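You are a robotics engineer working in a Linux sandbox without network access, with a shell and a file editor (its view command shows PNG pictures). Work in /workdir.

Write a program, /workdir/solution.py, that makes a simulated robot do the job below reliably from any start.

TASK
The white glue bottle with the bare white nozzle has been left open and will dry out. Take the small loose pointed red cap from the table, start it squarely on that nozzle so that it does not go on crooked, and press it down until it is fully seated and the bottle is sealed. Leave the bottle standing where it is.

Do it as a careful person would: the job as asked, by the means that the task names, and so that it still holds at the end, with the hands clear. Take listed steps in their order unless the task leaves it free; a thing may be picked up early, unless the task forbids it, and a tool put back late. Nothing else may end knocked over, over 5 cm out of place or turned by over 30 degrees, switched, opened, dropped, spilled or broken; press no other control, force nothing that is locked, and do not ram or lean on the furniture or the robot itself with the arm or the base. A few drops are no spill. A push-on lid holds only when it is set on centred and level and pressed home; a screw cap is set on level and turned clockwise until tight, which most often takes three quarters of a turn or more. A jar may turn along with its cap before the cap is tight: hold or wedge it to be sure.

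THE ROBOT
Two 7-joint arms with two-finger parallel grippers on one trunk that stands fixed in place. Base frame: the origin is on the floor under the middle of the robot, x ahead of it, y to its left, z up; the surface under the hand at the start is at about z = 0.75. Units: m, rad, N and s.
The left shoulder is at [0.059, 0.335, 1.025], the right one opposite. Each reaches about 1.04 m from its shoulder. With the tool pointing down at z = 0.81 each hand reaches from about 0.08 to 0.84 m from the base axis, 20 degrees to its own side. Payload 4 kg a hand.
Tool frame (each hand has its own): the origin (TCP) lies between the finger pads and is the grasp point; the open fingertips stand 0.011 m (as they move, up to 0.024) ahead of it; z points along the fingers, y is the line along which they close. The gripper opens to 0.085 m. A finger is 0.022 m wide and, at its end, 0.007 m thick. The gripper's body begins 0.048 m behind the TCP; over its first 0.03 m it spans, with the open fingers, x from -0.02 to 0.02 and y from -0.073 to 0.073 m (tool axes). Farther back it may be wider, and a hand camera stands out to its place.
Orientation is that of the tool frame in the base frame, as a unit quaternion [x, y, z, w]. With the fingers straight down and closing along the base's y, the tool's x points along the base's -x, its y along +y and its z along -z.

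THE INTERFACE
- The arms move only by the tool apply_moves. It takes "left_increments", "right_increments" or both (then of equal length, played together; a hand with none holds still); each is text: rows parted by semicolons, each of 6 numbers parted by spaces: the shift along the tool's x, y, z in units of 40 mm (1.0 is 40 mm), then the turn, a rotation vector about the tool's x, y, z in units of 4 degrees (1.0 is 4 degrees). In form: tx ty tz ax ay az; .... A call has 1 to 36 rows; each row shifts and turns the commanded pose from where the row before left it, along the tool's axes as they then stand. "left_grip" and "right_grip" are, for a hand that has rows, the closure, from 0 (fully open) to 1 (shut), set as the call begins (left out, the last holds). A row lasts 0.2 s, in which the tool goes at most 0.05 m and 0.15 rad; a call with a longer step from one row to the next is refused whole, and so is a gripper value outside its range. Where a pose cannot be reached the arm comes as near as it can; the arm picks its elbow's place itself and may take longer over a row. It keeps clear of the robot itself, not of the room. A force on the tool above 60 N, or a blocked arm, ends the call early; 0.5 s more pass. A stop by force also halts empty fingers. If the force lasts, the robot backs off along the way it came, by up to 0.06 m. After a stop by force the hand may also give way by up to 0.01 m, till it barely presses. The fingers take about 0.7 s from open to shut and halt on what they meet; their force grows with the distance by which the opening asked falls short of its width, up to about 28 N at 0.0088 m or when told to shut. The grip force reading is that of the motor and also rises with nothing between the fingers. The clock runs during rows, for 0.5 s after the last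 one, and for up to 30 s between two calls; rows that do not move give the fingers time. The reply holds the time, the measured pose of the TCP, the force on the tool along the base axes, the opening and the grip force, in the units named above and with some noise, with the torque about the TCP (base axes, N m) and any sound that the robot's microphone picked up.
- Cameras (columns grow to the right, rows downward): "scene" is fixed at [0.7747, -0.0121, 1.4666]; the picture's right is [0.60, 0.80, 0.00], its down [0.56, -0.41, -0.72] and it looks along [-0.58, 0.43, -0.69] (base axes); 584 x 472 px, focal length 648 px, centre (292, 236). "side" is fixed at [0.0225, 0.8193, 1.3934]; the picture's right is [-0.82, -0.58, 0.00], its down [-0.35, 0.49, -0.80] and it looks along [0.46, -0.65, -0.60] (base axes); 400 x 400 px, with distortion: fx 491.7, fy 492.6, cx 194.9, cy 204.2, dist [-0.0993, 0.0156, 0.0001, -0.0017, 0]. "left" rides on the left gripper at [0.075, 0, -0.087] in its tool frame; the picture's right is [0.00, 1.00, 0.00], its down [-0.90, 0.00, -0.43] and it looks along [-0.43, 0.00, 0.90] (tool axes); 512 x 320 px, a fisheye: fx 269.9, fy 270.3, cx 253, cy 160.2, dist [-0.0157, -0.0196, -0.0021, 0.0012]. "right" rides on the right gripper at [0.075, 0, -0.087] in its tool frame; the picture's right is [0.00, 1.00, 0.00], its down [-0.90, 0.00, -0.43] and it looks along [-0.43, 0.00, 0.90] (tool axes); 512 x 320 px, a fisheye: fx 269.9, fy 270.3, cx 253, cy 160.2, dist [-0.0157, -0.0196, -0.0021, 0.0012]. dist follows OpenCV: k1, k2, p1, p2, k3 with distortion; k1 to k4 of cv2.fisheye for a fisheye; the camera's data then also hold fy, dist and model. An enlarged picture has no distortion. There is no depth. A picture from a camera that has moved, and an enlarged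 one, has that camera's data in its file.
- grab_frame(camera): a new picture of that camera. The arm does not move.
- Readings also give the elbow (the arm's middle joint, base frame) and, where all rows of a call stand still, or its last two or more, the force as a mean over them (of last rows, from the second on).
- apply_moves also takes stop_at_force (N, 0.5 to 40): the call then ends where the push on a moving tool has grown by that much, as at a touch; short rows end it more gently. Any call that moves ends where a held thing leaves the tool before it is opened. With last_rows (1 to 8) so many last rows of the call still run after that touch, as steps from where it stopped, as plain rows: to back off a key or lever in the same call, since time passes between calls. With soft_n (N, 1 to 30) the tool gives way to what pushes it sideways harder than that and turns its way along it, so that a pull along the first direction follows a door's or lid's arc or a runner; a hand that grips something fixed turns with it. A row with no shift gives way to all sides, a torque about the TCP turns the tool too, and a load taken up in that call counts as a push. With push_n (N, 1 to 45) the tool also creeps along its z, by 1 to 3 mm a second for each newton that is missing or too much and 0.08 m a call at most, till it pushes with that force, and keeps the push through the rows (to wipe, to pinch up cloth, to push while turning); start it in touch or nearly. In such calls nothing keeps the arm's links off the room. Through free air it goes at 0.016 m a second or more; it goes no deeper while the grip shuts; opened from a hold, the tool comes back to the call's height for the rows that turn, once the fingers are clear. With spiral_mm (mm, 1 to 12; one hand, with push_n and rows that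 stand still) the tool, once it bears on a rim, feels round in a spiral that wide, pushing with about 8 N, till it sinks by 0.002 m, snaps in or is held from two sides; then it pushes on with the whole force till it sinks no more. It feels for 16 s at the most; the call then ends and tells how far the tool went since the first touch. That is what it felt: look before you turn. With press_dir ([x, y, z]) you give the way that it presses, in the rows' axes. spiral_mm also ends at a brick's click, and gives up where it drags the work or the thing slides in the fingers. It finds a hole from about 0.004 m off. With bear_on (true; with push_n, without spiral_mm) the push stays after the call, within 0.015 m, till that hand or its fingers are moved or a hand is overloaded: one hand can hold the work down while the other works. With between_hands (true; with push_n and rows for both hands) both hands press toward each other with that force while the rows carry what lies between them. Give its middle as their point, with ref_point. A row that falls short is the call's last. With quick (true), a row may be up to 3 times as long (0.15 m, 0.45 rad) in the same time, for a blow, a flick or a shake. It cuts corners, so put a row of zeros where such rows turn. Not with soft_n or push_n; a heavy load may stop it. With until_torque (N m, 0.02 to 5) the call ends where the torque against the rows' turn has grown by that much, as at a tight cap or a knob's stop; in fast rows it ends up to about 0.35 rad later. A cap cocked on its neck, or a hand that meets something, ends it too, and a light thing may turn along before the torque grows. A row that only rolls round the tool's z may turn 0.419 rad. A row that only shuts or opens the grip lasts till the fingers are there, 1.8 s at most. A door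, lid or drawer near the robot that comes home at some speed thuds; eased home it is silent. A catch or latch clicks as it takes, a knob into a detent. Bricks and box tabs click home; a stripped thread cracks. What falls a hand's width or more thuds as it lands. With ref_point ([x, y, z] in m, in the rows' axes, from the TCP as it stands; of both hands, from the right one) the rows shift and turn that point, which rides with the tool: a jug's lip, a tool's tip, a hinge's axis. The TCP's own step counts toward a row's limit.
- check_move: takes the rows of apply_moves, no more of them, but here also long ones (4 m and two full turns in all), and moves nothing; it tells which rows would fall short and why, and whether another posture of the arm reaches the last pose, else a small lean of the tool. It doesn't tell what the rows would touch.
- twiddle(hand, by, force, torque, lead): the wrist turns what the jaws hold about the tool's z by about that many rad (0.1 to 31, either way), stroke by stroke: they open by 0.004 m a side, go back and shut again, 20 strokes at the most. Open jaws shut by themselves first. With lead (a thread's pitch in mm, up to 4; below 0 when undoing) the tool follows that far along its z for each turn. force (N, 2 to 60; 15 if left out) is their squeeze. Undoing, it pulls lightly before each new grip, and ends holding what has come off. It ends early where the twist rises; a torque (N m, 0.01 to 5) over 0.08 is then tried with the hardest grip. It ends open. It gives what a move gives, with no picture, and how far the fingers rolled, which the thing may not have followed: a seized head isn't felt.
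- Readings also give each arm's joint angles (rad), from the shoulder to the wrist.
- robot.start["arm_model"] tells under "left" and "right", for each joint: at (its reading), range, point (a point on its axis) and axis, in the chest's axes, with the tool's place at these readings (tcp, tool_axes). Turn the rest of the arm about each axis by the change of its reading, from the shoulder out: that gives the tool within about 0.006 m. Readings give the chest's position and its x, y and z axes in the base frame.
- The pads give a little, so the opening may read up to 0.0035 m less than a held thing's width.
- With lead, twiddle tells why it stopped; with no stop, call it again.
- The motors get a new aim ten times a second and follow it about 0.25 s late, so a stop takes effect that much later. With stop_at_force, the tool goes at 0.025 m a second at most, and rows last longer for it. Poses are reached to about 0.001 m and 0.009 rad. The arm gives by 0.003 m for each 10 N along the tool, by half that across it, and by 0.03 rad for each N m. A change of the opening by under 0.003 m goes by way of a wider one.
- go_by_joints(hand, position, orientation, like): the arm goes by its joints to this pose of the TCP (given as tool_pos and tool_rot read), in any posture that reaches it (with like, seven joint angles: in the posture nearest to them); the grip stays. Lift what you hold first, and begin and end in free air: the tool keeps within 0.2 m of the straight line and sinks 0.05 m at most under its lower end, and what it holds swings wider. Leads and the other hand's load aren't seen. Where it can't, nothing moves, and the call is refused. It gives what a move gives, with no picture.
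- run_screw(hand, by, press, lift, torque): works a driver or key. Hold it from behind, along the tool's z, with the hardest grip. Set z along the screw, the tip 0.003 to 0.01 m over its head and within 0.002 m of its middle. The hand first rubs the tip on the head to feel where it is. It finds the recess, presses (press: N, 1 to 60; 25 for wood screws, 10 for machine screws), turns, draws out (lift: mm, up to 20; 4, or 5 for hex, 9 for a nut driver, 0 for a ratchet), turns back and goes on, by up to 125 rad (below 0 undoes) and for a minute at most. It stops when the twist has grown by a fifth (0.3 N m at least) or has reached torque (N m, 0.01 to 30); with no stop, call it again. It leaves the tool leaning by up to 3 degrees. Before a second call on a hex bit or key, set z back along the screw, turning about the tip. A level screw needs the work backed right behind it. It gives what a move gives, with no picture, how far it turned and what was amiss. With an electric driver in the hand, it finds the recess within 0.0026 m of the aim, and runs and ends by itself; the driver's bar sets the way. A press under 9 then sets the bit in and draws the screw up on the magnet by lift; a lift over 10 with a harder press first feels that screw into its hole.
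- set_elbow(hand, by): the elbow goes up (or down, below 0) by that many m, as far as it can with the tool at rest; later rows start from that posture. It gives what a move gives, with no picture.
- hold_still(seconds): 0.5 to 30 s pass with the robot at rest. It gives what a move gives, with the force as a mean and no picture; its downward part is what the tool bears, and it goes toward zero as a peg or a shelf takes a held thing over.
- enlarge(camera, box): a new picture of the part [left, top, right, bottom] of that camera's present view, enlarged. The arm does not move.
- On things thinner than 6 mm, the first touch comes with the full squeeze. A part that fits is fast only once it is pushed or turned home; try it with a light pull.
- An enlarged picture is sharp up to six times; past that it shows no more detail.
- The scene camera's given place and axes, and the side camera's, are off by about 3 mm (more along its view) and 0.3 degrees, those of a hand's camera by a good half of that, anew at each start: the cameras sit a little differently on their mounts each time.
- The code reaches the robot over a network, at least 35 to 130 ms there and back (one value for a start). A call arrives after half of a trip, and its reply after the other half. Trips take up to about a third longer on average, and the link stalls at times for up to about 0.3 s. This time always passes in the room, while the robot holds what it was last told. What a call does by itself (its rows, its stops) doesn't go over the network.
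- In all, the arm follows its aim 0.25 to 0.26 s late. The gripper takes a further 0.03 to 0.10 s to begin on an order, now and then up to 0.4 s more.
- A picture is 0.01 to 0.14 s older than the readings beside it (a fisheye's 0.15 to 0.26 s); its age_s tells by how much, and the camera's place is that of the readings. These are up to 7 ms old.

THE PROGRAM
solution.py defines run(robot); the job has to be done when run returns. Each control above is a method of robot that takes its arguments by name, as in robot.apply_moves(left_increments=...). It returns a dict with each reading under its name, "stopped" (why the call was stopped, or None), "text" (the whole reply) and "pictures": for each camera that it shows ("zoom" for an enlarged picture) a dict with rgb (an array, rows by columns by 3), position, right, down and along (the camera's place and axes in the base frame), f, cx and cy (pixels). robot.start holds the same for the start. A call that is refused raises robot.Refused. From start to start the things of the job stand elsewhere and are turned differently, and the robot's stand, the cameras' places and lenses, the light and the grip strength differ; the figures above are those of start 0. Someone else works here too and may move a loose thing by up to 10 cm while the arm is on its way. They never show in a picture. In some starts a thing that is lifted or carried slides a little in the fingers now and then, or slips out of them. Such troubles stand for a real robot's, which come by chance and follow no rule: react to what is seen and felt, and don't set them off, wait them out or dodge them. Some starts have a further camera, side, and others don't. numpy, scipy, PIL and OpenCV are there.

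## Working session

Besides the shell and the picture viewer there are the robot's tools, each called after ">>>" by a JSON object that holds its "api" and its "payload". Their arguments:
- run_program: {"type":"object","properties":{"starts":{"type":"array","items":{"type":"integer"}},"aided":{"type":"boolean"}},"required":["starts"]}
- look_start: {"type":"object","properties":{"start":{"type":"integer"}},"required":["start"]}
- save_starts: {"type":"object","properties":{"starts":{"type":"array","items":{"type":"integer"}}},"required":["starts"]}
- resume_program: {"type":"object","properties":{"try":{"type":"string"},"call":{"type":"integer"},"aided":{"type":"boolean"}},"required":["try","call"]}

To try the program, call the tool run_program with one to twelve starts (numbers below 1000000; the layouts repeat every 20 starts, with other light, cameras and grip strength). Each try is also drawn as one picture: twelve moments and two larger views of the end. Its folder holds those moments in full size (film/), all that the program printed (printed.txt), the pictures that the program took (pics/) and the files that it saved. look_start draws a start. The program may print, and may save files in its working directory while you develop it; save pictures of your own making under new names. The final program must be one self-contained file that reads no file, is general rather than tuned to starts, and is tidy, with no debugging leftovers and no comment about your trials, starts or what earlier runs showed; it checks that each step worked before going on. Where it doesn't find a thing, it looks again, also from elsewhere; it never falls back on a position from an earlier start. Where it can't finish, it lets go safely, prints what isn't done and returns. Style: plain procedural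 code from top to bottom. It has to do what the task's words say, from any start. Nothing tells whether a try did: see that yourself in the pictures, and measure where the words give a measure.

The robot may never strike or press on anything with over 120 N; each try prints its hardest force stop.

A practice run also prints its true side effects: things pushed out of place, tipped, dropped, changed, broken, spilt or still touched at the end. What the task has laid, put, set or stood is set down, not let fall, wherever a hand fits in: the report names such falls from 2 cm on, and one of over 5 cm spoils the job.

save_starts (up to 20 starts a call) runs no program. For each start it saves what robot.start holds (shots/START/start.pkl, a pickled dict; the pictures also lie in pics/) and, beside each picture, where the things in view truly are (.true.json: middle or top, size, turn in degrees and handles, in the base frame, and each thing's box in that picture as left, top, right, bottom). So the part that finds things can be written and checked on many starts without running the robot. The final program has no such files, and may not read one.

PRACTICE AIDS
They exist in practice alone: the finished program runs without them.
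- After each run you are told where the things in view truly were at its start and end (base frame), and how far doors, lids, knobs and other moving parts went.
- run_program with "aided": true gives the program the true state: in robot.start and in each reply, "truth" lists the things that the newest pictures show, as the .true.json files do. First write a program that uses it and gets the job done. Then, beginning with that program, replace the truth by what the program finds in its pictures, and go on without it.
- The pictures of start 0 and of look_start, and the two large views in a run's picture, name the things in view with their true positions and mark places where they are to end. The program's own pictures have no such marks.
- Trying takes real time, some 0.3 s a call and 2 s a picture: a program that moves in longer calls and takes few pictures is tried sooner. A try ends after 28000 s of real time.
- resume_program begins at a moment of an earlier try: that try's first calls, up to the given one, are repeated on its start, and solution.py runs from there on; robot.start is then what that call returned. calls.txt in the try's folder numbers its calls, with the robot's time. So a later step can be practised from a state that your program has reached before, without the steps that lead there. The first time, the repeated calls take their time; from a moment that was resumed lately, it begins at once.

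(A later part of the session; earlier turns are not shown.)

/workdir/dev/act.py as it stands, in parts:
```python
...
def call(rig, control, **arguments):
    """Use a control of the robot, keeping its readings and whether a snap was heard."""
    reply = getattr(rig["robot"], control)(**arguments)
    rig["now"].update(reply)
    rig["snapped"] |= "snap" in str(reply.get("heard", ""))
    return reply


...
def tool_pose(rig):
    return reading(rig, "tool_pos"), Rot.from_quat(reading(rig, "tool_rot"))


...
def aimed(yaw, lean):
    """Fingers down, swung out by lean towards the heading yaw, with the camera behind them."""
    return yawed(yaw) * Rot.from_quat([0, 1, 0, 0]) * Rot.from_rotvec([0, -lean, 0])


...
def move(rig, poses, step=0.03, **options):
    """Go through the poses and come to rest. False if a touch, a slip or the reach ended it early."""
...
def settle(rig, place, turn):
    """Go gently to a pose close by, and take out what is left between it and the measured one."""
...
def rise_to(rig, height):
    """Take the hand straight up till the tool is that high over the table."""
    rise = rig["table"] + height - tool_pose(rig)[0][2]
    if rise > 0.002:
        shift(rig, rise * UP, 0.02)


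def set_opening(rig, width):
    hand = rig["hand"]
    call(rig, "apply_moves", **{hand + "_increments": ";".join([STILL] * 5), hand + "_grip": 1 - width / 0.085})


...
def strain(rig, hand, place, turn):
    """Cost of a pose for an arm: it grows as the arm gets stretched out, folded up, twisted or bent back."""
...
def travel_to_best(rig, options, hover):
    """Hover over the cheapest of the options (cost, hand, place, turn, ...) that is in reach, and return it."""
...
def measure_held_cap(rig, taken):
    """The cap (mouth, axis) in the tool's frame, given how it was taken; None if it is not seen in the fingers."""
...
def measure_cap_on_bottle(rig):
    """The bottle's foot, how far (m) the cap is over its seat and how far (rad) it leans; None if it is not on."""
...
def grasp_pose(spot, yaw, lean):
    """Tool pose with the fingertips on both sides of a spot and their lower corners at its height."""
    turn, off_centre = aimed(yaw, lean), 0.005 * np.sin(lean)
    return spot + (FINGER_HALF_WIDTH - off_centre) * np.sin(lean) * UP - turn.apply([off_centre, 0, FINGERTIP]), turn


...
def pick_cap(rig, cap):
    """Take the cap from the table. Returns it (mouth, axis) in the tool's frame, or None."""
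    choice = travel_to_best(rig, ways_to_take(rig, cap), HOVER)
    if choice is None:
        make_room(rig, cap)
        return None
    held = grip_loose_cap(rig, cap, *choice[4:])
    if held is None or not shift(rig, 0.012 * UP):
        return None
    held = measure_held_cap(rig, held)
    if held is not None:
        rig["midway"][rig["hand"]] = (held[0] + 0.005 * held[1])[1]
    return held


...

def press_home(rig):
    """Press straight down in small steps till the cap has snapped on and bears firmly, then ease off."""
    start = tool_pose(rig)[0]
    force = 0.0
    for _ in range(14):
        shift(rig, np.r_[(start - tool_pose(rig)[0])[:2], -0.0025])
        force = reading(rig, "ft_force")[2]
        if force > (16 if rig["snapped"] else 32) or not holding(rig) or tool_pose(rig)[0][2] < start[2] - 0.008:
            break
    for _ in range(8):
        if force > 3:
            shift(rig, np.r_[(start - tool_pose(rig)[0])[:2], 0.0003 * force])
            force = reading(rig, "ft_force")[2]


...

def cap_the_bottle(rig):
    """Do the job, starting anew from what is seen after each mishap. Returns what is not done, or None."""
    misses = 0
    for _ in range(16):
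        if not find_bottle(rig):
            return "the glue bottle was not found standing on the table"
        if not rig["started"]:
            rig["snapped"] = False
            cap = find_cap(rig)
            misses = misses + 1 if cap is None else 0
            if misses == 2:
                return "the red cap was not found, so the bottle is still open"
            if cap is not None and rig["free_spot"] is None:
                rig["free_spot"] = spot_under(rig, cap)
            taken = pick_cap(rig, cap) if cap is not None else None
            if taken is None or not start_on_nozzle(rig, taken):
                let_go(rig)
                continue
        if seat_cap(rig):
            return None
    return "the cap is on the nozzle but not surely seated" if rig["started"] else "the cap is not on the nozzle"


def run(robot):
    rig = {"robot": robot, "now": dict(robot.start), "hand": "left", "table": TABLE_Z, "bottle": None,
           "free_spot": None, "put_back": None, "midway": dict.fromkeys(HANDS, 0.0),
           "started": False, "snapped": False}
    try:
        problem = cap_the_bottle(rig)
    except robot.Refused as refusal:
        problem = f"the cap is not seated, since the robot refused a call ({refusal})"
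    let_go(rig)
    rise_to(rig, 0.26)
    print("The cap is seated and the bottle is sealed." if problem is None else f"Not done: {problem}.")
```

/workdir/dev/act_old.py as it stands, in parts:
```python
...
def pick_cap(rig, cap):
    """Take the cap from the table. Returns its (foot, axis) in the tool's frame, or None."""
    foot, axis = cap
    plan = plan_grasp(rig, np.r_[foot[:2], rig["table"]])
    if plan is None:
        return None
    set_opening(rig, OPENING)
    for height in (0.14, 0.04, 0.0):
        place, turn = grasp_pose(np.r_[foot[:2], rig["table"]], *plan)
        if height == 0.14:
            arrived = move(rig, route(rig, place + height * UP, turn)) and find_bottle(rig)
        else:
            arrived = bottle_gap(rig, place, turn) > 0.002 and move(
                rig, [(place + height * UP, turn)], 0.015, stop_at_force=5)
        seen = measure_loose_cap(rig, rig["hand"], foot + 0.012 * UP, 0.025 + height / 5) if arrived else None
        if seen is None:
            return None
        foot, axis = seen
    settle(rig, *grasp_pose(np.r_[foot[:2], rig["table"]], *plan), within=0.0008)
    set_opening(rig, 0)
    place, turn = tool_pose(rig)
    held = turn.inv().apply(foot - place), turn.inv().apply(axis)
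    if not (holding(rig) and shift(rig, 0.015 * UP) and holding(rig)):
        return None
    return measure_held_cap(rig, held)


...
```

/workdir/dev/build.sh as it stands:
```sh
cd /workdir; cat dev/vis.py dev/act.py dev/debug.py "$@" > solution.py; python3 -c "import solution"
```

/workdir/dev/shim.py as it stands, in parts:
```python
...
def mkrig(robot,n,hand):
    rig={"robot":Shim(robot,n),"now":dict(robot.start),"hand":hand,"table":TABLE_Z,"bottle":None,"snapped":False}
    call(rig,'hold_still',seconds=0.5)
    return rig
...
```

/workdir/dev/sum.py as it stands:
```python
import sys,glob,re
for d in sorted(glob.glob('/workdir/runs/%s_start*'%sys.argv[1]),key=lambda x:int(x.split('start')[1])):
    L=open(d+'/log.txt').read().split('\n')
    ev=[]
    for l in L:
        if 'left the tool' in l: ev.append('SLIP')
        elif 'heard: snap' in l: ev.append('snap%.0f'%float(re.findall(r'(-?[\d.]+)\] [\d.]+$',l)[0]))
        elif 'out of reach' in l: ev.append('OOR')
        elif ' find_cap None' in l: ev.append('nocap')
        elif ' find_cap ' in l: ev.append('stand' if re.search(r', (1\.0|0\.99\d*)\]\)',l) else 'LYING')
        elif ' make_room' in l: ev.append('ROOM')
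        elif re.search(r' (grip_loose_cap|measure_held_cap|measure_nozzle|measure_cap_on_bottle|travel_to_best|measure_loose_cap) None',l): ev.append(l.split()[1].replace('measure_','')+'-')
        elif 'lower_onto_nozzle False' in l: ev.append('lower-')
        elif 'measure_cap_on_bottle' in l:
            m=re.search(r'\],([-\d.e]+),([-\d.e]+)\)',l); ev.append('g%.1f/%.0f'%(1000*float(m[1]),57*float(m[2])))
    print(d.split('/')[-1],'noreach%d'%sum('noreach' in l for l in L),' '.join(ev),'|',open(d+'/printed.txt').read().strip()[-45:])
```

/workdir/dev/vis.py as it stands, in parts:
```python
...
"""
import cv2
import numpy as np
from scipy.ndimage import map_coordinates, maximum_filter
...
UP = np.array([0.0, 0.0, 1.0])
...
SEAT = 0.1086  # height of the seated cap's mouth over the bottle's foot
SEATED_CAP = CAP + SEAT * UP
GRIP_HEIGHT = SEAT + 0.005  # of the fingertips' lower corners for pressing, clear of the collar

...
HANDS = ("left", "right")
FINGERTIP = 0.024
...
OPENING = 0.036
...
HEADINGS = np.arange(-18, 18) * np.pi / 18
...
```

```bash
cd /workdir && grep -H "heard" runs/*/log.txt | grep -v "heard: snap'\]" | cut -c1-200; echo; grep -c press_home runs/01[1-7]*/log.txt | grep -v ":1"; sed -n '/^12[0-9] /,$p' runs/017_start24/calls.txt | tr '\n' ';'; grep -n "apply_moves" runs/017_start27/calls.txt | sed -n '30,80p' | cut -d: -f2 | tr '\n' ';'
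```

```text
runs/011_start2/log.txt:   ! 45.6 stopped in row 15 (left hand): the held thing left the tool; the commanded pose is now the measured one ['heard: thud', 'stopped in row 15 (left hand): the held thing
runs/011_start7/log.txt:   ! 64.1 stopped in row 18 (left hand): the held thing left the tool; the commanded pose is now the measured one ['heard: thud', 'stopped in row 18 (left hand): the held thing
runs/012_start5/log.txt:   ! 62.1 ['heard: thud', 'stopped in row 15 (left hand): the held thing left the tool; the commanded pose is now the'] [0.6916, 0.009, 0.9282] [-0.5, -0.1, -0.5] 0.0
runs/015_start16/log.txt:   ! 60.9 ['heard: thud'] [0.6861, 0.0165, 0.8536] [-0.8, 0.3, -0.1] 0.0356
runs/015_start18/log.txt:   ! 97.8 ['heard: thud', 'stopped in row 11 (left hand): the held thing left the tool; the commanded pose is now the'] [0.6503, 0.0487, 0.9334] [1.0, 1.0, 0.2] 0.0
runs/016_start20/log.txt:   ! 52.4 ['heard: thud'] [0.4436, 0.2962, 0.9256] [-0.1, 0.1, -0.2] 0.0361
runs/016_start21/log.txt:   ! 53.3 ['heard: thud', 'stopped in row 20 (left hand): the held thing left the tool; the commanded pose is now the'] [0.6195, -0.0528, 0.9301] [-0.4, -1.4, 0.6] 0.0
runs/016_start23/log.txt:   ! 62.4 ['heard: thud'] [0.6455, -0.0017, 0.9259] [-0.2, 0.1, -0.6] 0.0363
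runs/016_start23/log.txt:   ! 97.7 ['heard: thud', 'stopped in row 11 (left hand): the held thing left the tool; the commanded pose is now the'] [0.6062, -0.0102, 0.9293] [0.4, -0.4, -0.3] 0.0
runs/016_start28/log.txt:   ! 216.5 ['heard: thud', 'stopped in row 35 (left hand): the held thing left the tool; the commanded pose is now the'] [0.5835, -0.1609, 0.9348] [-1.4, -0.8, -0.2] 0.0
runs/016_start29/log.txt:   ! 61.8 ['heard: thud'] [0.5219, -0.1649, 0.9245] [0.4, -0.6, 0.0] 0.0365
runs/016_start31/log.txt:   ! 53.9 ['heard: thud'] [0.4784, -0.106, 0.9296] [0.3, -0.6, -0.4] 0.0361
runs/017_start20/log.txt:   ! 58.5 ['heard: thud'] [0.4493, 0.2951, 0.9241] [-0.6, 0.1, 0.1] 0.0355
runs/017_start22/log.txt:   ! 54.1 ['heard: thud', 'stopped in row 16 (left hand): the held thing left the tool; the commanded pose is now the'] [0.4026, 0.3891, 0.9292] [1.2, -2.1, 0.3] 0.0
runs/017_start24/log.txt:   ! 196.7 ['heard: pop'] [0.5392, -0.2242, 0.8862] [-0.2, 0.5, 3.2] 0.0155
runs/017_start28/log.txt:   ! 48.3 ['heard: thud', 'stopped in row 10 (left hand): the held thing left the tool; the commanded pose is now the'] [0.7089, 0.0144, 0.9286] [-0.6, -1.5, -0.2] 0.0
runs/017_start30/log.txt:   ! 64.4 ['heard: thud'] [0.5846, 0.1521, 0.9221] [-0.2, 0.8, 0.9] 0.0359

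runs/011_start7/log.txt:0
runs/012_start5/log.txt:0
runs/013_start0/log.txt:0
runs/013_start7/log.txt:0
runs/014_start13/log.txt:2
runs/016_start26/log.txt:0
runs/017_start27/log.txt:2
runs/017_start30/log.txt:0
120 188.3 s apply_moves;121 189.5 s apply_moves;122 190.7 s apply_moves;123 191.9 s apply_moves;124 193.1 s apply_moves;125 194.3 s apply_moves;126 195.5 s apply_moves;127 196.7 s apply_moves;128 197.9 s apply_moves;129 199.7 s apply_moves;130 201.7 s apply_moves;131 201.8 s enlarge;132 203.6 s apply_moves;133 204.8 s apply_moves;134 206.7 s apply_moves;65 101.6 s apply_moves;66 103.0 s apply_moves;73 112.4 s apply_moves;74 114.2 s apply_moves;77 116.7 s apply_moves;78 117.9 s apply_moves;81 120.8 s apply_moves;82 123.0 s apply_moves;83 124.3 s apply_moves;85 127.2 s apply_moves;86 128.8 s apply_moves;90 137.6 s apply_moves;91 140.6 s apply_moves;93 142.7 s apply_moves;94 143.9 s apply_moves;95 145.1 s apply_moves;96 146.3 s apply_moves;97 148.5 s apply_moves;98 149.7 s apply_moves;99 150.8 s apply_moves;100 152.0 s apply_moves;101 154.0 s apply_moves;102 155.2 s apply_moves;103 156.4 s apply_moves;104 157.6 s apply_moves;105 158.8 s apply_moves;106 160.0 s apply_moves;107 161.2 s apply_moves;108 162.3 s apply_moves;109 163.5 s apply_moves;110 164.7 s apply_moves;111 165.9 s apply_moves;112 167.9 s apply_moves;113 169.9 s apply_moves;115 171.8 s apply_moves;116 173.0 s apply_moves;117 175.2 s apply_moves;118 176.4 s apply_moves;119 178.3 s apply_moves;120 179.5 s apply_moves;121 180.7 s apply_moves;122 181.9 s apply_moves;123 183.1 s apply_moves;124 184.3 s apply_moves;125 185.5 s apply_moves;126 186.7 s apply_moves;127 188.0 s apply_moves;128 189.2 s apply_moves;129 190.4 s apply_moves;130 192.2 s apply_moves;131 194.2 s apply_moves;
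```

```bash
cd /workdir && cat dev/e1.py | head -60; cat dev/e2.py | head -60; sed -n '/^11[0-9] /p' runs/017_start24/calls.txt | tr '\n' ';'
```

```text
def run(robot):
    rig=mkrig(robot,5,'left')
    rig['bottle']=np.array([0.6776,-0.0204,0.75]),0.0
    confirm_bottle(rig,np.array([0.6714,-0.0132,0.75]))
    foot=np.array([0.6776,-0.0204,0.7487])
    p,R=tool_pose(rig); z=R.apply([0,0,1.]); yaw=np.arctan2(z[1],z[0])
    print('yaw',yaw,R.as_matrix().round(2).tolist())
    place,turn=grasp_pose(foot+(SEAT+0.003)*UP,yaw,0.52)
    place=place+turn.apply([0,-0.0005,0])
    move(rig,[(place+0.03*UP,turn)]); move(rig,[(place,turn)],0.01,stop_at_force=4); settle(rig,place,turn)
    state(rig,'open'); zoom(rig,'left',foot+0.115*UP,0.03)
    set_opening(rig,0); state(rig,'shut'); zoom(rig,'left',foot+0.115*UP,0.03)
    for i in range(10):
        shift(rig,-0.0015*UP); state(rig,'press')
        if reading(rig,'ft_force')[2]>22: break
    print([k for k in rig['now'] if not k.startswith(('left','right'))], rig['now'].get('heard'), rig['snapped'])
    zoom(rig,'left',foot+0.115*UP,0.03)
    shift(rig,0.008*UP);state(rig,'eased')
    let_go(rig); state(rig,'gone')
    rig['bottle']=np.r_[foot[:2],0.75],rig['bottle'][1]
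    measure_cap_on_bottle(rig)
def grasp_pose(spot, yaw, lean):
    turn = aimed(yaw, lean)
    return spot + (FINGER_HALF_WIDTH - XO) * np.sin(lean) * UP - turn.apply([XO, 0, FINGERTIP]), turn
_so=set_opening
def set_opening(rig,w): _so(rig,w if w else ASK)
def st(rig):
    call(rig,'grab_frame',camera=rig['hand'])
    p,R=tool_pose(rig); t=_S['truth']['spare glue cap']
    return '%s t%d w%.1f f%d'%((1000*R.inv().apply(t['centre']-p)).round().astype(int).tolist(),t['tilt'],1000*reading(rig,'gripper_width'),reading(rig,'grasp_force'))
def run(robot):
    global XO,ASK
    rig = {"robot": robot, "now": dict(robot.start), "hand": "left", "table": TABLE_Z, "bottle": None,
           "free_spot": None, "picked_at": None, "midway": 0.0, "started": False, "snapped": False}
    find_bottle(rig)
    for XO,ASK in ((0,0.0125),(0,0),(0,0.0125),(0,0),(0.004,0)):
        cap=find_cap(rig)
        if cap is None or cap[1][2]<.5: break
        held=pick_cap(rig,cap)
        out=[st(rig)]
        for k in range(6):
            if not holding(rig): break
            if k in(0,3): call(rig,'hold_still',seconds=5)
            else: move(rig,[(tool_pose(rig)[0]+d,tool_pose(rig)[1]) for d in ([0,0,.06],[-.0,-0.04,.06],[0,0,0])],0.025)
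            out.append(st(rig))
        print(XO,ASK,' | '.join(out))
        let_go(rig)
110 168.7 s apply_moves;111 170.4 s apply_moves;112 170.5 s check_move;113 178.3 s apply_moves;114 178.4 s enlarge;115 180.4 s apply_moves;116 181.6 s apply_moves;117 183.8 s apply_moves;118 185.0 s apply_moves;119 187.0 s apply_moves;
```

```bash
cd /workdir && cat dev/shim.py; ls shots/24 shots/27
```

```text
class Shim:
    def __init__(s,robot,n):
        s._r=robot; s.start=pickle.load(open('/workdir/shots/%d/start.pkl'%n,'rb')); s.Refused=robot.Refused
    def __getattr__(s,k): return getattr(s._r,k)
def mkrig(robot,n,hand):
    rig={"robot":Shim(robot,n),"now":dict(robot.start),"hand":hand,"table":TABLE_Z,"bottle":None,"snapped":False}
    call(rig,'hold_still',seconds=0.5)
    return rig
def state(rig,tag):
    print(tag,_f(reading(rig,'tool_pos')),_f(reading(rig,'ft_force')),reading(rig,'gripper_width'),reading(rig,'grasp_force'),_tr())
shots/24:
pics
start.pkl

shots/27:
pics
start.pkl
```

```bash
cd /workdir && python3 - <<'E'
p='dev/act.py'; s=open(p).read()
a=s.index("def press_home(rig):"); b=s.index("def cap_the_bottle(")
s=s[:a]+'''def pressing_pose(top, yaw, lean):
    """Tool pose with the middle of the shut fingertips at a place."""
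    turn = aimed(yaw, lean)
    return top - turn.apply([0, 0, FINGERTIP]), turn


def press_home(rig, top, yaw, lean, force):
    """Press straight down on the cap's top with the shut fingertips."""
    place, turn = pressing_pose(top, yaw, lean)
    set_opening(rig, 0)
    if settle(rig, place + 0.015 * UP, turn) and settle(rig, place + 0.005 * UP, turn):
        move(rig, [(place - (0.006 + 0.0003 * force) * UP, turn)], 0.0008, stop_at_force=force)


def straighten(rig, foot, yaw, lean):
    """Pinch a cap that sits crooked on the nozzle, so that it settles anew."""
    place, turn = grasp_pose(foot + GRIP_HEIGHT * UP, yaw, lean)
    if settle(rig, place + 0.03 * UP, turn) and settle(rig, place, turn):
        set_opening(rig, 0)
        set_opening(rig, OPENING)


def seat_cap(rig):
    """Press the cap that is on the nozzle home. True once it was heard and seen to be seated."""
    facing = tool_pose(rig)[1]
    options = []
    for hand in HANDS:
        for lean in np.radians([0, 8, 16, 24]):
            for yaw in HEADINGS:
                place, turn = pressing_pose(rig["bottle"][0] + CAP_TOP * UP, yaw, lean)
                cost = strain(rig, hand, place + 0.02 * UP, turn) + 10 * lean ** 2 + 10 * (hand != rig["hand"])
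                options.append((cost + min((turn * facing.inv()).magnitude(), 0.5), hand, place, turn, yaw, lean))
    rise_to(rig, 0.18)
    choice = travel_to_best(rig, options, 0.02)
    if choice is None:
        return False
    pressed = False
    for force in (20, 26, 32, 32):
        seen = measure_cap_on_bottle(rig)
        if seen is None:
            return False
        foot, gap, lean = seen
        square = gap < 0.005 and lean < np.radians(8)
        if pressed and rig["snapped"] and square and gap < 0.003:
            return True
        if square:
            press_home(rig, foot + (CAP_TOP + gap) * UP, *choice[4:], force)
            pressed = True
        else:
            straighten(rig, foot, *choice[4:])
        rise_to(rig, choice[2][2] + 0.02 - rig["table"])
        set_opening(rig, OPENING)
    return False


'''+s[b:]
s=s.replace('''    rig["snapped"] |= "snap" in str(reply.get("heard", ""))
''','''    for sound in re.findall("snap|pop", str(reply.get("heard", ""))):
        rig["snapped"] = sound == "snap"
''').replace('keeping its readings and whether a snap was heard."""','keeping its readings and whether the cap was heard to snap on or to pop off."""')
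s=s.replace('''    held = measure_held_cap(rig, held)
    if held is not None:
        rig["midway"][rig["hand"]] = (held[0] + 0.005 * held[1])[1]
    return held
''','''    return measure_held_cap(rig, held)
''').replace(''' "midway": dict.fromkeys(HANDS, 0.0),
           "started"''',''' "started"''')
open(p,'w').write(s)
p='dev/vis.py'; s=open(p).read()
s=s.replace("import cv2\n","import re\n\nimport cv2\n")
s=s.replace("GRIP_HEIGHT = SEAT + 0.005  # of the fingertips' lower corners for pressing, clear of the collar","CAP_TOP = SEAT + 0.025\nGRIP_HEIGHT = SEAT + 0.005  # of the fingertips' lower corners at the cap, clear of the collar")
open(p,'w').write(s)
E
cat > dev/e3.py <<'E'
def run(robot):
    rig=mkrig(robot,24,'right'); rig.update(put_back=1,started=True)
    rig['bottle']=np.array([0.5458,-0.2186,0.75]),0.64
    print(seat_cap(rig))
E
bash dev/build.sh dev/shim.py dev/e3.py
```

```text
(no output)
```

>>> {"api": "resume_program", "payload": {"try": "017_start24", "call": 111, "aided": true}}

```text
start 24: the program ran to its end; ended at 176 s after 4 calls; force stops 0; side effects: spare glue/cap tipped; picture: runs/018_start24/film.png
truly, at the start (base frame, m): spare glue bottle middle [0.545, -0.221, 0.814], turned 37.0 degrees; rubber stamp middle [0.62, -0.448, 0.789], turned 107.0 degrees; ink pad middle [0.527, -0.477, 0.758], turned 45.0 degrees; batch card middle [0.624, -0.349, 0.75], turned -163.0 degrees; count key middle [0.712, -0.223, 0.804], slid to -0.0 (shut 0.0, open 0.006); spare glue cap middle [0.735, 0.042, 0.763], turned 45.0 degrees; clear key middle [0.728, -0.206, 0.803], slid to -0.0 (shut 0.0, open 0.006); tally counter middle [0.721, -0.219, 0.773], turned 45.0 degrees
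truly, at the end (base frame, m): spare glue bottle middle [0.545, -0.221, 0.814], turned 37.0 degrees; count key middle [0.712, -0.223, 0.804], slid to -0.0 (shut 0.0, open 0.006); spare glue cap middle [0.62, -0.12, 0.756], turned -54.0 degrees; clear key middle [0.728, -0.206, 0.803], slid to -0.0 (shut 0.0, open 0.006); batch card middle [0.624, -0.349, 0.75], turned -163.0 degrees; tally counter middle [0.721, -0.219, 0.773], turned 45.0 degrees; rubber stamp middle [0.62, -0.448, 0.789], turned 107.0 degrees; paste cap middle [0.803, -0.147, 0.765], turned 67.0 degrees; ink pad middle [0.527, -0.477, 0.758], turned 45.0 degrees; paper paste bottle middle [0.856, -0.169, 0.765], turned 67.0 degrees; banded sleeve middle [0.86, -0.488, 0.787]; banded sleeve middle [0.861, -0.489, 0.789]; bundle's top sleeve middle [0.861, -0.491, 0.79]; green rubber band middle [0.869, -0.494, 0.781]
truly, parts that move: count key slides from 0 (shut) to 6 (open) mm: -0 at the start, -0 to -0 on the way, -0 at the end; clear key slides from 0 (shut) to 6 (open) mm: -0 at the start, -0 to -0 on the way, -0 at the end; tape roll turns from 0 (shut) to 360 (open) degrees: -0 at the start, -0 to -0 on the way, -0 at the end
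False
```

```bash
cd /workdir && cat $(ls -td runs/* | head -1)/log.txt | cut -c1-250
```

```text
176.3 travel_to_best (0.502,right,[0.5458, -0.2186, 0.9076],R[0.0, 0.0, -1.0],0.175,0)  [0.5454, -0.2184, 0.928][0.9, -0.2, 0.1] T [0.62, -0.12, 0.756] t97
176.3 measure_cap_on_bottle None #1 sh 86 21  T [0.62, -0.12, 0.756] t97
176.3 seat_cap False  [0.5454, -0.2184, 0.928][0.9, -0.2, 0.1] T [0.62, -0.12, 0.756] t97
```

```bash
cd /workdir && bash dev/build.sh
```

```text
(no output)
```

>>> {"api": "run_program", "payload": {"starts": [32,33,34,35,36,37], "aided": true}}

```text
start 32: the program ran to its end; ended at 126 s after 90 calls; force stops 0; side effects: none; picture: runs/019_start32/film.png
truly, at the start (base frame, m): spare glue bottle middle [0.357, 0.363, 0.814], turned 127.0 degrees; spare glue cap middle [0.44, 0.5, 0.763], turned 90.0 degrees; batch card middle [0.638, 0.145, 0.75], turned -118.0 degrees; ink pad middle [0.66, -0.015, 0.758], turned 90.0 degrees; rubber stamp middle [0.705, 0.072, 0.789], turned 152.0 degrees; count key middle [0.611, 0.296, 0.804], slid to -0.0 (shut 0.0, open 0.006); clear key middle [0.611, 0.319, 0.803], slid to -0.0 (shut 0.0, open 0.006); tally counter middle [0.615, 0.305, 0.773], turned 90.0 degrees; paste cap middle [0.622, 0.415, 0.765], turned 112.0 degrees; tape roll middle [0.71, 0.556, 0.802], turned to -0.0 degrees (shut 0.0, open 360.0)
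truly, at the end (base frame, m): spare glue bottle middle [0.357, 0.363, 0.814], turned 127.0 degrees; spare glue cap middle [0.357, 0.363, 0.872], turned 88.0 degrees; clear key middle [0.611, 0.319, 0.803], slid to -0.0 (shut 0.0, open 0.006); count key middle [0.611, 0.296, 0.804], slid to -0.0 (shut 0.0, open 0.006); tally counter middle [0.615, 0.305, 0.773], turned 90.0 degrees; paste cap middle [0.622, 0.415, 0.765], turned 112.0 degrees; paper paste bottle middle [0.675, 0.436, 0.765], turned 112.0 degrees; batch card middle [0.638, 0.145, 0.75], turned -118.0 degrees
truly, parts that move: count key slides from 0 (shut) to 6 (open) mm: -0 at the start, -0 to -0 on the way, -0 at the end; clear key slides from 0 (shut) to 6 (open) mm: -0 at the start, -0 to -0 on the way, -0 at the end; tape roll turns from 0 (shut) to 360 (open) degrees: -0 at the start, -0 to -0 on the way, -0 at the end
The cap is seated and the bottle is sealed.

start 33: the program ran to its end; ended at 90 s after 60 calls; force stops 0; side effects: none; picture: runs/019_start33/film.png
truly, at the start (base frame, m): spare glue bottle middle [0.66, -0.109, 0.814], turned -131.0 degrees; spare glue cap middle [0.7, 0.078, 0.763], turned 45.0 degrees; count key middle [0.677, -0.187, 0.804], slid to -0.0 (shut 0.0, open 0.006); batch card middle [0.589, -0.313, 0.75], turned -163.0 degrees; clear key middle [0.693, -0.171, 0.803], slid to -0.0 (shut 0.0, open 0.006); rubber stamp middle [0.585, -0.412, 0.789], turned 107.0 degrees; ink pad middle [0.492, -0.442, 0.758], turned 45.0 degrees; tally counter middle [0.686, -0.184, 0.773], turned 45.0 degrees
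truly, at the end (base frame, m): spare glue bottle middle [0.66, -0.109, 0.814], turned -131.0 degrees; spare glue cap middle [0.66, -0.109, 0.872], turned 9.0 degrees; clear key middle [0.693, -0.171, 0.803], slid to -0.0 (shut 0.0, open 0.006); count key middle [0.677, -0.187, 0.804], slid to -0.0 (shut 0.0, open 0.006); tally counter middle [0.686, -0.184, 0.773], turned 45.0 degrees; paste cap middle [0.768, -0.111, 0.765], turned 67.0 degrees; paper paste bottle middle [0.821, -0.134, 0.765], turned 67.0 degrees; batch card middle [0.589, -0.313, 0.75], turned -163.0 degrees; tape roll middle [0.93, -0.074, 0.802], turned to -0.0 degrees (shut 0.0, open 360.0); tape dispenser middle [0.917, -0.062, 0.782], turned 137.0 degrees; rubber stamp middle [0.585, -0.412, 0.789], turned 107.0 degrees; pen cap middle [0.948, -0.032, 0.757], turned 44.0 degrees; ink pad middle [0.492, -0.442, 0.758], turned 45.0 degrees; ballpoint pen middle [0.99, -0.067, 0.755], turned 44.0 degrees; banded sleeve middle [0.825, -0.453, 0.787]; banded sleeve middle [0.825, -0.454, 0.789]
truly, parts that move: count key slides from 0 (shut) to 6 (open) mm: -0 at the start, -0 to -0 on the way, -0 at the end; clear key slides from 0 (shut) to 6 (open) mm: -0 at the start, -0 to -0 on the way, -0 at the end; tape roll turns from 0 (shut) to 360 (open) degrees: -0 at the start, -0 to -0 on the way, -0 at the end
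The cap is seated and the bottle is sealed.

start 34: the program ran to its end; ended at 95 s after 64 calls; force stops 0; side effects: none; picture: runs/019_start34/film.png
truly, at the start (base frame, m): spare glue bottle middle [0.614, -0.144, 0.814], turned -169.0 degrees; batch card middle [0.589, -0.384, 0.75], turned -163.0 degrees; count key middle [0.677, -0.258, 0.804], slid to -0.0 (shut 0.0, open 0.006); rubber stamp middle [0.585, -0.483, 0.789], turned 107.0 degrees; clear key middle [0.693, -0.242, 0.803], slid to -0.0 (shut 0.0, open 0.006); ink pad middle [0.492, -0.513, 0.758], turned 45.0 degrees; tally counter middle [0.686, -0.255, 0.773], turned 45.0 degrees; spare glue cap middle [0.7, 0.007, 0.763], turned 45.0 degrees
truly, at the end (base frame, m): spare glue bottle middle [0.614, -0.145, 0.814], turned -169.0 degrees; spare glue cap middle [0.614, -0.145, 0.872], turned 31.0 degrees; clear key middle [0.693, -0.242, 0.803], slid to -0.0 (shut 0.0, open 0.006); count key middle [0.677, -0.258, 0.804], slid to -0.0 (shut 0.0, open 0.006); tally counter middle [0.686, -0.255, 0.773], turned 45.0 degrees; paste cap middle [0.768, -0.182, 0.765], turned 67.0 degrees; paper paste bottle middle [0.821, -0.205, 0.765], turned 67.0 degrees; batch card middle [0.589, -0.384, 0.75], turned -163.0 degrees; tape roll middle [0.93, -0.145, 0.802], turned to -0.0 degrees (shut 0.0, open 360.0); tape dispenser middle [0.917, -0.133, 0.782], turned 137.0 degrees; ink pad middle [0.492, -0.513, 0.758], turned 45.0 degrees; rubber stamp middle [0.585, -0.483, 0.789], turned 107.0 degrees
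truly, parts that move: count key slides from 0 (shut) to 6 (open) mm: -0 at the start, -0 to -0 on the way, -0 at the end; clear key slides from 0 (shut) to 6 (open) mm: -0 at the start, -0 to -0 on the way, -0 at the end; tape roll turns from 0 (shut) to 360 (open) degrees: -0 at the start, -0 to -0 on the way, -0 at the end
The cap is seated and the bottle is sealed.

start 35: the program ran to its end; ended at 96 s after 64 calls; force stops 0; side effects: none; picture: runs/019_start35/film.png
truly, at the start (base frame, m): spare glue bottle middle [0.486, 0.356, 0.814], turned -125.0 degrees; spare glue cap middle [0.39, 0.5, 0.763], turned 90.0 degrees; tape roll middle [0.66, 0.555, 0.802], turned to -0.0 degrees (shut 0.0, open 360.0); tape dispenser middle [0.643, 0.555, 0.782], turned -178.0 degrees; pen cap middle [0.643, 0.598, 0.757], turned 89.0 degrees; paste cap middle [0.572, 0.414, 0.765], turned 112.0 degrees; clear plastic bag middle [0.675, 0.718, 0.772]; paper paste bottle middle [0.625, 0.436, 0.765], turned 112.0 degrees; batch card middle [0.588, 0.145, 0.75], turned -118.0 degrees; green plastic bag middle [0.657, 0.726, 0.75]; banded pouch stack middle [0.698, 0.704, 0.774], turned 90.0 degrees; ballpoint pen middle [0.697, 0.603, 0.755], turned 89.0 degrees; clear key middle [0.561, 0.319, 0.803], slid to -0.0 (shut 0.0, open 0.006); rubber stamp middle [0.655, 0.072, 0.789], turned 152.0 degrees; ink pad middle [0.61, -0.015, 0.758], turned 90.0 degrees; count key middle [0.561, 0.296, 0.804], slid to -0.0 (shut 0.0, open 0.006)
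truly, at the end (base frame, m): spare glue bottle middle [0.486, 0.356, 0.814], turned -124.0 degrees; spare glue cap middle [0.486, 0.356, 0.872], turned 86.0 degrees; clear key middle [0.561, 0.319, 0.803], slid to -0.0 (shut 0.0, open 0.006); count key middle [0.561, 0.296, 0.804], slid to -0.0 (shut 0.0, open 0.006); tally counter middle [0.565, 0.305, 0.773], turned 90.0 degrees; paste cap middle [0.572, 0.414, 0.765], turned 112.0 degrees; paper paste bottle middle [0.625, 0.436, 0.765], turned 112.0 degrees; tape roll middle [0.66, 0.555, 0.802], turned to -0.0 degrees (shut 0.0, open 360.0); tape dispenser middle [0.643, 0.555, 0.782], turned -178.0 degrees; batch card middle [0.588, 0.145, 0.75], turned -118.0 degrees; pen cap middle [0.643, 0.598, 0.757], turned 89.0 degrees; rubber stamp middle [0.655, 0.072, 0.789], turned 152.0 degrees; ballpoint pen middle [0.697, 0.603, 0.755], turned 89.0 degrees; banded sleeve middle [0.854, 0.213, 0.787]; banded sleeve middle [0.855, 0.212, 0.789]; bundle's top sleeve middle [0.856, 0.211, 0.79]
truly, parts that move: tape roll turns from 0 (shut) to 360 (open) degrees: -0 at the start, -0 to -0 on the way, -0 at the end; clear key slides from 0 (shut) to 6 (open) mm: -0 at the start, -0 to -0 on the way, -0 at the end; count key slides from 0 (shut) to 6 (open) mm: -0 at the start, -0 to -0 on the way, -0 at the end
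The cap is seated and the bottle is sealed.

start 36: the program ran to its end; ended at 100 s after 67 calls; force stops 0; side effects: none; picture: runs/019_start36/film.png
truly, at the start (base frame, m): spare glue bottle middle [0.569, -0.06, 0.814], turned -51.0 degrees; count key middle [0.712, -0.223, 0.804], slid to -0.0 (shut 0.0, open 0.006); clear key middle [0.728, -0.207, 0.803], slid to -0.0 (shut 0.0, open 0.006); batch card middle [0.624, -0.349, 0.75], turned -163.0 degrees; tally counter middle [0.721, -0.219, 0.773], turned 45.0 degrees; rubber stamp middle [0.62, -0.448, 0.789], turned 107.0 degrees; ink pad middle [0.527, -0.478, 0.758], turned 45.0 degrees; paste cap middle [0.803, -0.147, 0.765], turned 67.0 degrees; spare glue cap middle [0.735, 0.042, 0.763], turned 45.0 degrees
truly, at the end (base frame, m): spare glue bottle middle [0.569, -0.06, 0.814], turned -51.0 degrees; spare glue cap middle [0.569, -0.06, 0.872], turned 39.0 degrees; count key middle [0.712, -0.223, 0.804], slid to -0.0 (shut 0.0, open 0.006); clear key middle [0.728, -0.207, 0.803], slid to -0.0 (shut 0.0, open 0.006); tally counter middle [0.721, -0.219, 0.773], turned 45.0 degrees; batch card middle [0.624, -0.349, 0.75], turned -163.0 degrees; paper paste bottle middle [0.856, -0.169, 0.765], turned 67.0 degrees; ink pad middle [0.527, -0.478, 0.758], turned 45.0 degrees; rubber stamp middle [0.62, -0.448, 0.789], turned 107.0 degrees
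truly, parts that move: count key slides from 0 (shut) to 6 (open) mm: -0 at the start, -0 to -0 on the way, -0 at the end; clear key slides from 0 (shut) to 6 (open) mm: -0 at the start, -0 to -0 on the way, -0 at the end; tape roll turns from 0 (shut) to 360 (open) degrees: -0 at the start, -0 to -0 on the way, -0 at the end
The cap is seated and the bottle is sealed.

start 37: the program ran to its end; ended at 105 s after 64 calls; force stops 0; side effects: none; picture: runs/019_start37/film.png
truly, at the start (base frame, m): spare glue bottle middle [0.331, 0.292, 0.814], turned -173.0 degrees; spare glue cap middle [0.39, 0.55, 0.763], turned 90.0 degrees; ink pad middle [0.61, 0.035, 0.758], turned 90.0 degrees; clear key middle [0.561, 0.369, 0.803], slid to -0.0 (shut 0.0, open 0.006); paste cap middle [0.572, 0.464, 0.765], turned 112.0 degrees; rubber stamp middle [0.655, 0.122, 0.789], turned 152.0 degrees; batch card middle [0.588, 0.195, 0.75], turned -118.0 degrees; tape roll middle [0.66, 0.605, 0.802], turned to -0.0 degrees (shut 0.0, open 360.0); count key middle [0.561, 0.346, 0.804], slid to -0.0 (shut 0.0, open 0.006); tape dispenser middle [0.643, 0.605, 0.782], turned -178.0 degrees; paper paste bottle middle [0.625, 0.486, 0.765], turned 112.0 degrees; tally counter middle [0.565, 0.355, 0.773], turned 90.0 degrees; pen cap middle [0.643, 0.648, 0.757], turned 89.0 degrees
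truly, at the end (base frame, m): spare glue bottle middle [0.331, 0.292, 0.814], turned -172.0 degrees; spare glue cap middle [0.331, 0.292, 0.872], turned 94.0 degrees; count key middle [0.561, 0.346, 0.804], slid to -0.0 (shut 0.0, open 0.006); clear key middle [0.561, 0.369, 0.803], slid to -0.0 (shut 0.0, open 0.006); tally counter middle [0.565, 0.355, 0.773], turned 90.0 degrees; batch card middle [0.588, 0.195, 0.75], turned -118.0 degrees; paste cap middle [0.572, 0.464, 0.765], turned 112.0 degrees; rubber stamp middle [0.655, 0.122, 0.789], turned 152.0 degrees; paper paste bottle middle [0.625, 0.486, 0.765], turned 112.0 degrees
truly, parts that move: clear key slides from 0 (shut) to 6 (open) mm: -0 at the start, -0 to -0 on the way, -0 at the end; tape roll turns from 0 (shut) to 360 (open) degrees: -0 at the start, -0 to -0 on the way, -0 at the end; count key slides from 0 (shut) to 6 (open) mm: -0 at the start, -0 to -0 on the way, -0 at the end
The cap is seated and the bottle is sealed.
```

```bash
cd /workdir && python3 dev/sum.py 019; for s in 32 33 34; do grep -v "^     match\|resting_fits" runs/019_start$s/log.txt | cut -c1-260 | tail -7; done
```

```text
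019_start32 noreach0 stand SLIP held_cap- held_cap- stand g2.2/1 snap1 g0.5/0 | The cap is seated and the bottle is sealed.
019_start33 noreach0 stand g1.8/2 snap13 g0.6/2 | The cap is seated and the bottle is sealed.
019_start34 noreach0 stand g1.1/2 snap17 g0.6/2 | The cap is seated and the bottle is sealed.
019_start35 noreach0 stand g2.1/0 snap2 g1.3/0 | The cap is seated and the bottle is sealed.
019_start36 noreach0 stand g1.6/1 snap16 g0.2/1 | The cap is seated and the bottle is sealed.
019_start37 noreach0 stand g1.2/1 snap2 g0.1/0 | The cap is seated and the bottle is sealed.
105.5 travel_to_best (0.201,left,[0.3581, 0.3631, 0.9076],R[0.0, 0.0, -1.0],0.349,0)  [0.3572, 0.3626, 0.9276][-0.3, -0.6, -0.1] T [0.357, 0.363, 0.873] t0
105.5 measure_cap_on_bottle ([0.3582, 0.3627, 0.7482],0.0022,0.0122) #21 sh 78 95  T [0.357, 0.363, 0.873] t0
   ! 117.1 ['heard: snap', 'stopped in row 17 (left hand): the force on the tool changed by as much as was asked; the '] [0.359, 0.3631, 0.9081] [-0.4, 0.9, 1.3] 0.0
118.2 press_home None  [0.3587, 0.3632, 0.9081][0.6, -0.4, 3.1] T [0.357, 0.363, 0.872] t0
121.5 measure_cap_on_bottle ([0.3585, 0.363, 0.7485],0.000492,0.00865) #22 sh 77 93  T [0.357, 0.363, 0.872] t0
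121.5 seat_cap True  [0.3583, 0.3625, 0.9269][-0.5, 1.1, 0.7] T [0.357, 0.363, 0.872] t0
124.6 let_go None  [0.3585, 0.3621, 0.9398][0.4, 0.0, -0.8] T [0.357, 0.363, 0.872] t0
68.5 travel_to_best (1.9,left,[0.6563, -0.1062, 0.9067],R[0.21, -0.18, -0.96],-0.698,0.279)  [0.6565, -0.1061, 0.9266][0.9, 0.8, 0.2] T [0.66, -0.109, 0.873] t0
68.5 measure_cap_on_bottle ([0.6611, -0.1105, 0.7497],0.00176,0.0356) #13 sh 96 97  T [0.66, -0.109, 0.873] t0
   ! 82.2 ['heard: snap'] [0.6575, -0.1079, 0.9083] [-2.4, 1.8, 12.6] 0.0001
82.2 press_home None  [0.6575, -0.1079, 0.9083][-2.4, 1.8, 12.6] T [0.661, -0.11, 0.872] t1
85.5 measure_cap_on_bottle ([0.6612, -0.1104, 0.7497],0.0006,0.0357) #14 sh 96 99  T [0.66, -0.109, 0.872] t0
85.5 seat_cap True  [0.6566, -0.1069, 0.9153][-0.3, -0.9, 0.4] T [0.66, -0.109, 0.872] t0
88.7 let_go None  [0.6567, -0.1072, 0.94][0.2, -0.3, -1.0] T [0.66, -0.109, 0.872] t0
69.9 travel_to_best (1.3,left,[0.6106, -0.1397, 0.9067],R[0.21, -0.18, -0.96],-0.698,0.279)  [0.6105, -0.141, 0.9268][-0.5, 0.0, -0.5] T [0.614, -0.144, 0.873] t0
69.9 measure_cap_on_bottle ([0.6145, -0.1438, 0.7475],0.00114,0.0272) #14 sh 85 98  T [0.614, -0.144, 0.873] t0
   ! 86.6 ['heard: snap'] [0.6104, -0.141, 0.9074] [-2.0, 2.9, 16.6] 0.0
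86.6 press_home None  [0.6104, -0.141, 0.9074][-2.0, 2.9, 16.6] T [0.615, -0.146, 0.872] t1
89.8 measure_cap_on_bottle ([0.6148, -0.1439, 0.7476],0.000555,0.0326) #15 sh 82 92  T [0.614, -0.145, 0.872] t0
89.8 seat_cap True  [0.6096, -0.1395, 0.9127][0.5, -0.2, 0.0] T [0.614, -0.145, 0.872] t0
93.1 let_go None  [0.6094, -0.14, 0.9391][0.4, -0.5, -0.3] T [0.614, -0.145, 0.872] t0
```

```bash
cd /workdir && python3 - <<'E'
p='dev/act.py'; s=open(p).read()
s=s.replace("np.radians([0, 8, 16, 24])","np.radians([0, 4, 8, 14, 20])").replace('+ 10 * lean ** 2 + 10 * (hand != rig["hand"])','+ 200 * lean ** 2 + 2 * (hand != rig["hand"])')
s=s.replace("(0.006 + 0.0003 * force)","(0.006 + 0.0004 * force)")
open(p,'w').write(s)
E
bash dev/build.sh
cat > dev/theld.py <<'E'
import sys,glob,pickle,os; sys.path.insert(0,'/workdir'); os.chdir('/tmp')
import numpy as np
for f in sorted(glob.glob('/workdir/runs/*/held*.pkl')):
    d=pickle.load(open(f,'rb')); p,R=d['tool']; t=R.inv().apply(d['truth']['centre']-p); k=d['taken'][0]+.0125*d['taken'][1]
    g=None if d['got'] is None else d['got'][0]+.0125*d['got'][1]
    print(f[14:-4],'down',np.round(R.inv().apply([0,0,-1.]),1),'slide',np.round(1000*(t-k)),'err',None if g is None else np.round(1000*(g-t)),'w',d['width'])
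E
python3 dev/theld.py
```

```text
017_start20/held008 down [ 0.2 -0.   1. ] slide [ 1.  0. -1.] err [-1.  0. -1.] w 0.0148
017_start20/held023 down [0.2 0.  1. ] slide [ 0. -0. -0.] err [ 0.  1. -1.] w 0.016
017_start20/held024 down [-1.  0.  0.] slide [ 0. -1.  1.] err [-0.  1.  0.] w 0.016
017_start20/held026 down [-1.  0.  0.] slide [ 0. -1.  1.] err [ 1.  1. -1.] w 0.016
017_start22/held008 down [0.2 0.  1. ] slide [ 1.  0. -4.] err [-2. -1.  3.] w 0.0154
017_start22/held016 down [ 0.2 -0.   1. ] slide [-1. -2. -4.] err [-1. -0.  4.] w 0.0149
017_start22/held017 down [0.2 0.1 1. ] slide [ 1.  1. -3.] err [ 0. -1.  2.] w 0.0149
017_start22/held019 down [0.2 0.1 1. ] slide [ 2.  1. -4.] err [-1. -0.  4.] w 0.0149
017_start24/held008 down [ 0.3 -0.   0.9] slide [-1. -0. -2.] err [ 1. -1.  0.] w 0.0145
017_start24/held023 down [0. 0. 1.] slide [ 1.  1. -7.] err [-1. -1.  3.] w 0.0164
017_start24/held024 down [-1.  -0.1 -0.1] slide [ 0.  1. -4.] err [-1. -1.  2.] w 0.0164
017_start24/held026 down [-1.  -0.1 -0.1] slide [-0.  1. -4.] err [-0. -1.  2.] w 0.0164
017_start25/held008 down [0.5 0.  0.9] slide [-2.  1. -2.] err [-2. -1.  1.] w 0.0155
017_start25/held023 down [0.3 0.  0.9] slide [ 2.  0. -1.] err [-2. -0.  1.] w 0.0156
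017_start25/held024 down [-1.   0.   0.2] slide [-0.  2. -1.] err [-5. -1.  3.] w 0.0156
017_start25/held026 down [-1.   0.   0.2] slide [-0.  1. -2.] err [-3. -0.  1.] w 0.0156
017_start25/held028 down [-1.  -0.1  0.2] slide [ 0.  2. -2.] err [-1. -0. -0.] w 0.0156
017_start25/held030 down [-1.  -0.1  0.1] slide [-0.  1. -2.] err [-1.  1.  2.] w 0.0156
017_start25/held032 down [-1.  -0.1  0.1] slide [-0.  2. -2.] err [-1.  1.  2.] w 0.0156
017_start25/held034 down [-1.  -0.1  0.1] slide [ 0.  2. -2.] err [-2.  0.  2.] w 0.0156
017_start26/held009 down [ 0.3 -0.   0.9] slide [ 1. -0. -5.] err [-1. -1.  3.] w 0.0151
017_start26/held017 down [0.3 0.  0.9] slide [-0. -1. -1.] err [1. 1. 1.] w 0.0156
017_start26/held018 down [-1.  -0.   0.2] slide [ 1. -3. -2.] err [ 0.  2. -1.] w 0.0155
017_start26/held020 down [-1.   0.1  0.1] slide [ 1. -3. -2.] err [ 0.  2. -1.] w 0.0155
017_start26/held022 down [-1.   0.1  0.1] slide [ 1. -2. -2.] err [-0.  2. -1.] w 0.0155
017_start27/held008 down [0.3 0.  0.9] slide [ 1. -2. -3.] err [-1.  2.  3.] w 0.0151
017_start27/held016 down [0. 0. 1.] slide [ 3. -1. -6.] err [-3.  1.  5.] w 0.0155
017_start27/held017 down [-1.  -0.  -0.1] slide [ 2. -1. -4.] err [-2.  1.  3.] w 0.0155
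017_start27/held019 down [-1.  -0.  -0.1] slide [ 2. -1. -5.] err [-3.  1.  4.] w 0.0155
017_start28/held008 down [0.3 0.  0.9] slide [ 1.  2. -1.] err [-1.  0. -0.] w 0.0152
017_start28/held016 down [ 0.3 -0.   0.9] slide [ 2.  1. -1.] err [-3.  1.  2.] w 0.0146
017_start28/held017 down [ 0.3 -0.   1. ] slide [ 3. -1. -2.] err [-3.  1.  1.] w 0.0146
017_start28/held019 down [ 0.3 -0.   1. ] slide [ 3. -1. -3.] err [-3.  1.  1.] w 0.0146
017_start30/held008 down [ 0.2 -0.   1. ] slide [-3. -2.  1.] err [ 1. -0. -2.] w 0.0151
019_start32/held008 down [ 0.2 -0.   1. ] slide [ 1. -1. -3.] err [-1. -1.  1.] w 0.0152
019_start32/held016 down [ 0.2 -0.   1. ] slide [ 1.  1. -2.] err [-2. -0.  2.] w 0.0147
019_start32/held017 down [ 0.2 -0.   1. ] slide [2. 0. 5.] err [-0. -1.  1.] w 0.0127
019_start32/held019 down [ 0.2 -0.   1. ] slide [ 2. -0.  5.] err [-0. -0. -0.] w 0.0127
019_start33/held008 down [ 0.3 -0.   0.9] slide [ 2.  1. -3.] err [-3. -1.  3.] w 0.0154
019_start33/held009 down [ 0.3 -0.1  0.9] slide [ 3.  1. -3.] err [-3. -0.  3.] w 0.0154
019_start33/held011 down [ 0.3 -0.1  0.9] slide [ 3.  1. -4.] err [-2. -1.  3.] w 0.0154
019_start34/held009 down [ 0.3 -0.   0.9] slide [ 0.  2. -7.] err [-1.  1.  6.] w 0.0149
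019_start34/held010 down [ 0.3 -0.1  0.9] slide [ 1. -1. -6.] err [-1.  1.  5.] w 0.0149
019_start34/held012 down [ 0.3 -0.1  0.9] slide [ 2. -1. -7.] err [-1.  1.  5.] w 0.0149
019_start35/held009 down [ 0.2 -0.   1. ] slide [ 1. -0. -3.] err [-1.  0.  3.] w 0.015
019_start35/held010 down [ 0.2 -0.   1. ] slide [ 2. -0. -4.] err [-1.  0.  3.] w 0.015
019_start35/held012 down [ 0.2 -0.   1. ] slide [ 1.  0. -3.] err [-1.  0.  3.] w 0.015
019_start36/held008 down [ 0.3 -0.   0.9] slide [ 4. -0. -3.] err [-3.  1.  3.] w 0.0145
019_start36/held009 down [ 0.3 -0.   0.9] slide [ 3. -0. -3.] err [-4.  0.  3.] w 0.0145
019_start36/held011 down [ 0.3 -0.   0.9] slide [ 3. -0. -3.] err [-2. -0.  3.] w 0.0145
019_start37/held008 down [0.2 0.  1. ] slide [-1.  2. -2.] err [-1.  1. -0.] w 0.0156
019_start37/held009 down [ 0.2 -0.1  1. ] slide [ 0. -2.  1.] err [-0.  2. -1.] w 0.0152
019_start37/held011 down [ 0.2 -0.1  1. ] slide [ 0. -2.  0.] err [-0.  2. -0.] w 0.0152
```

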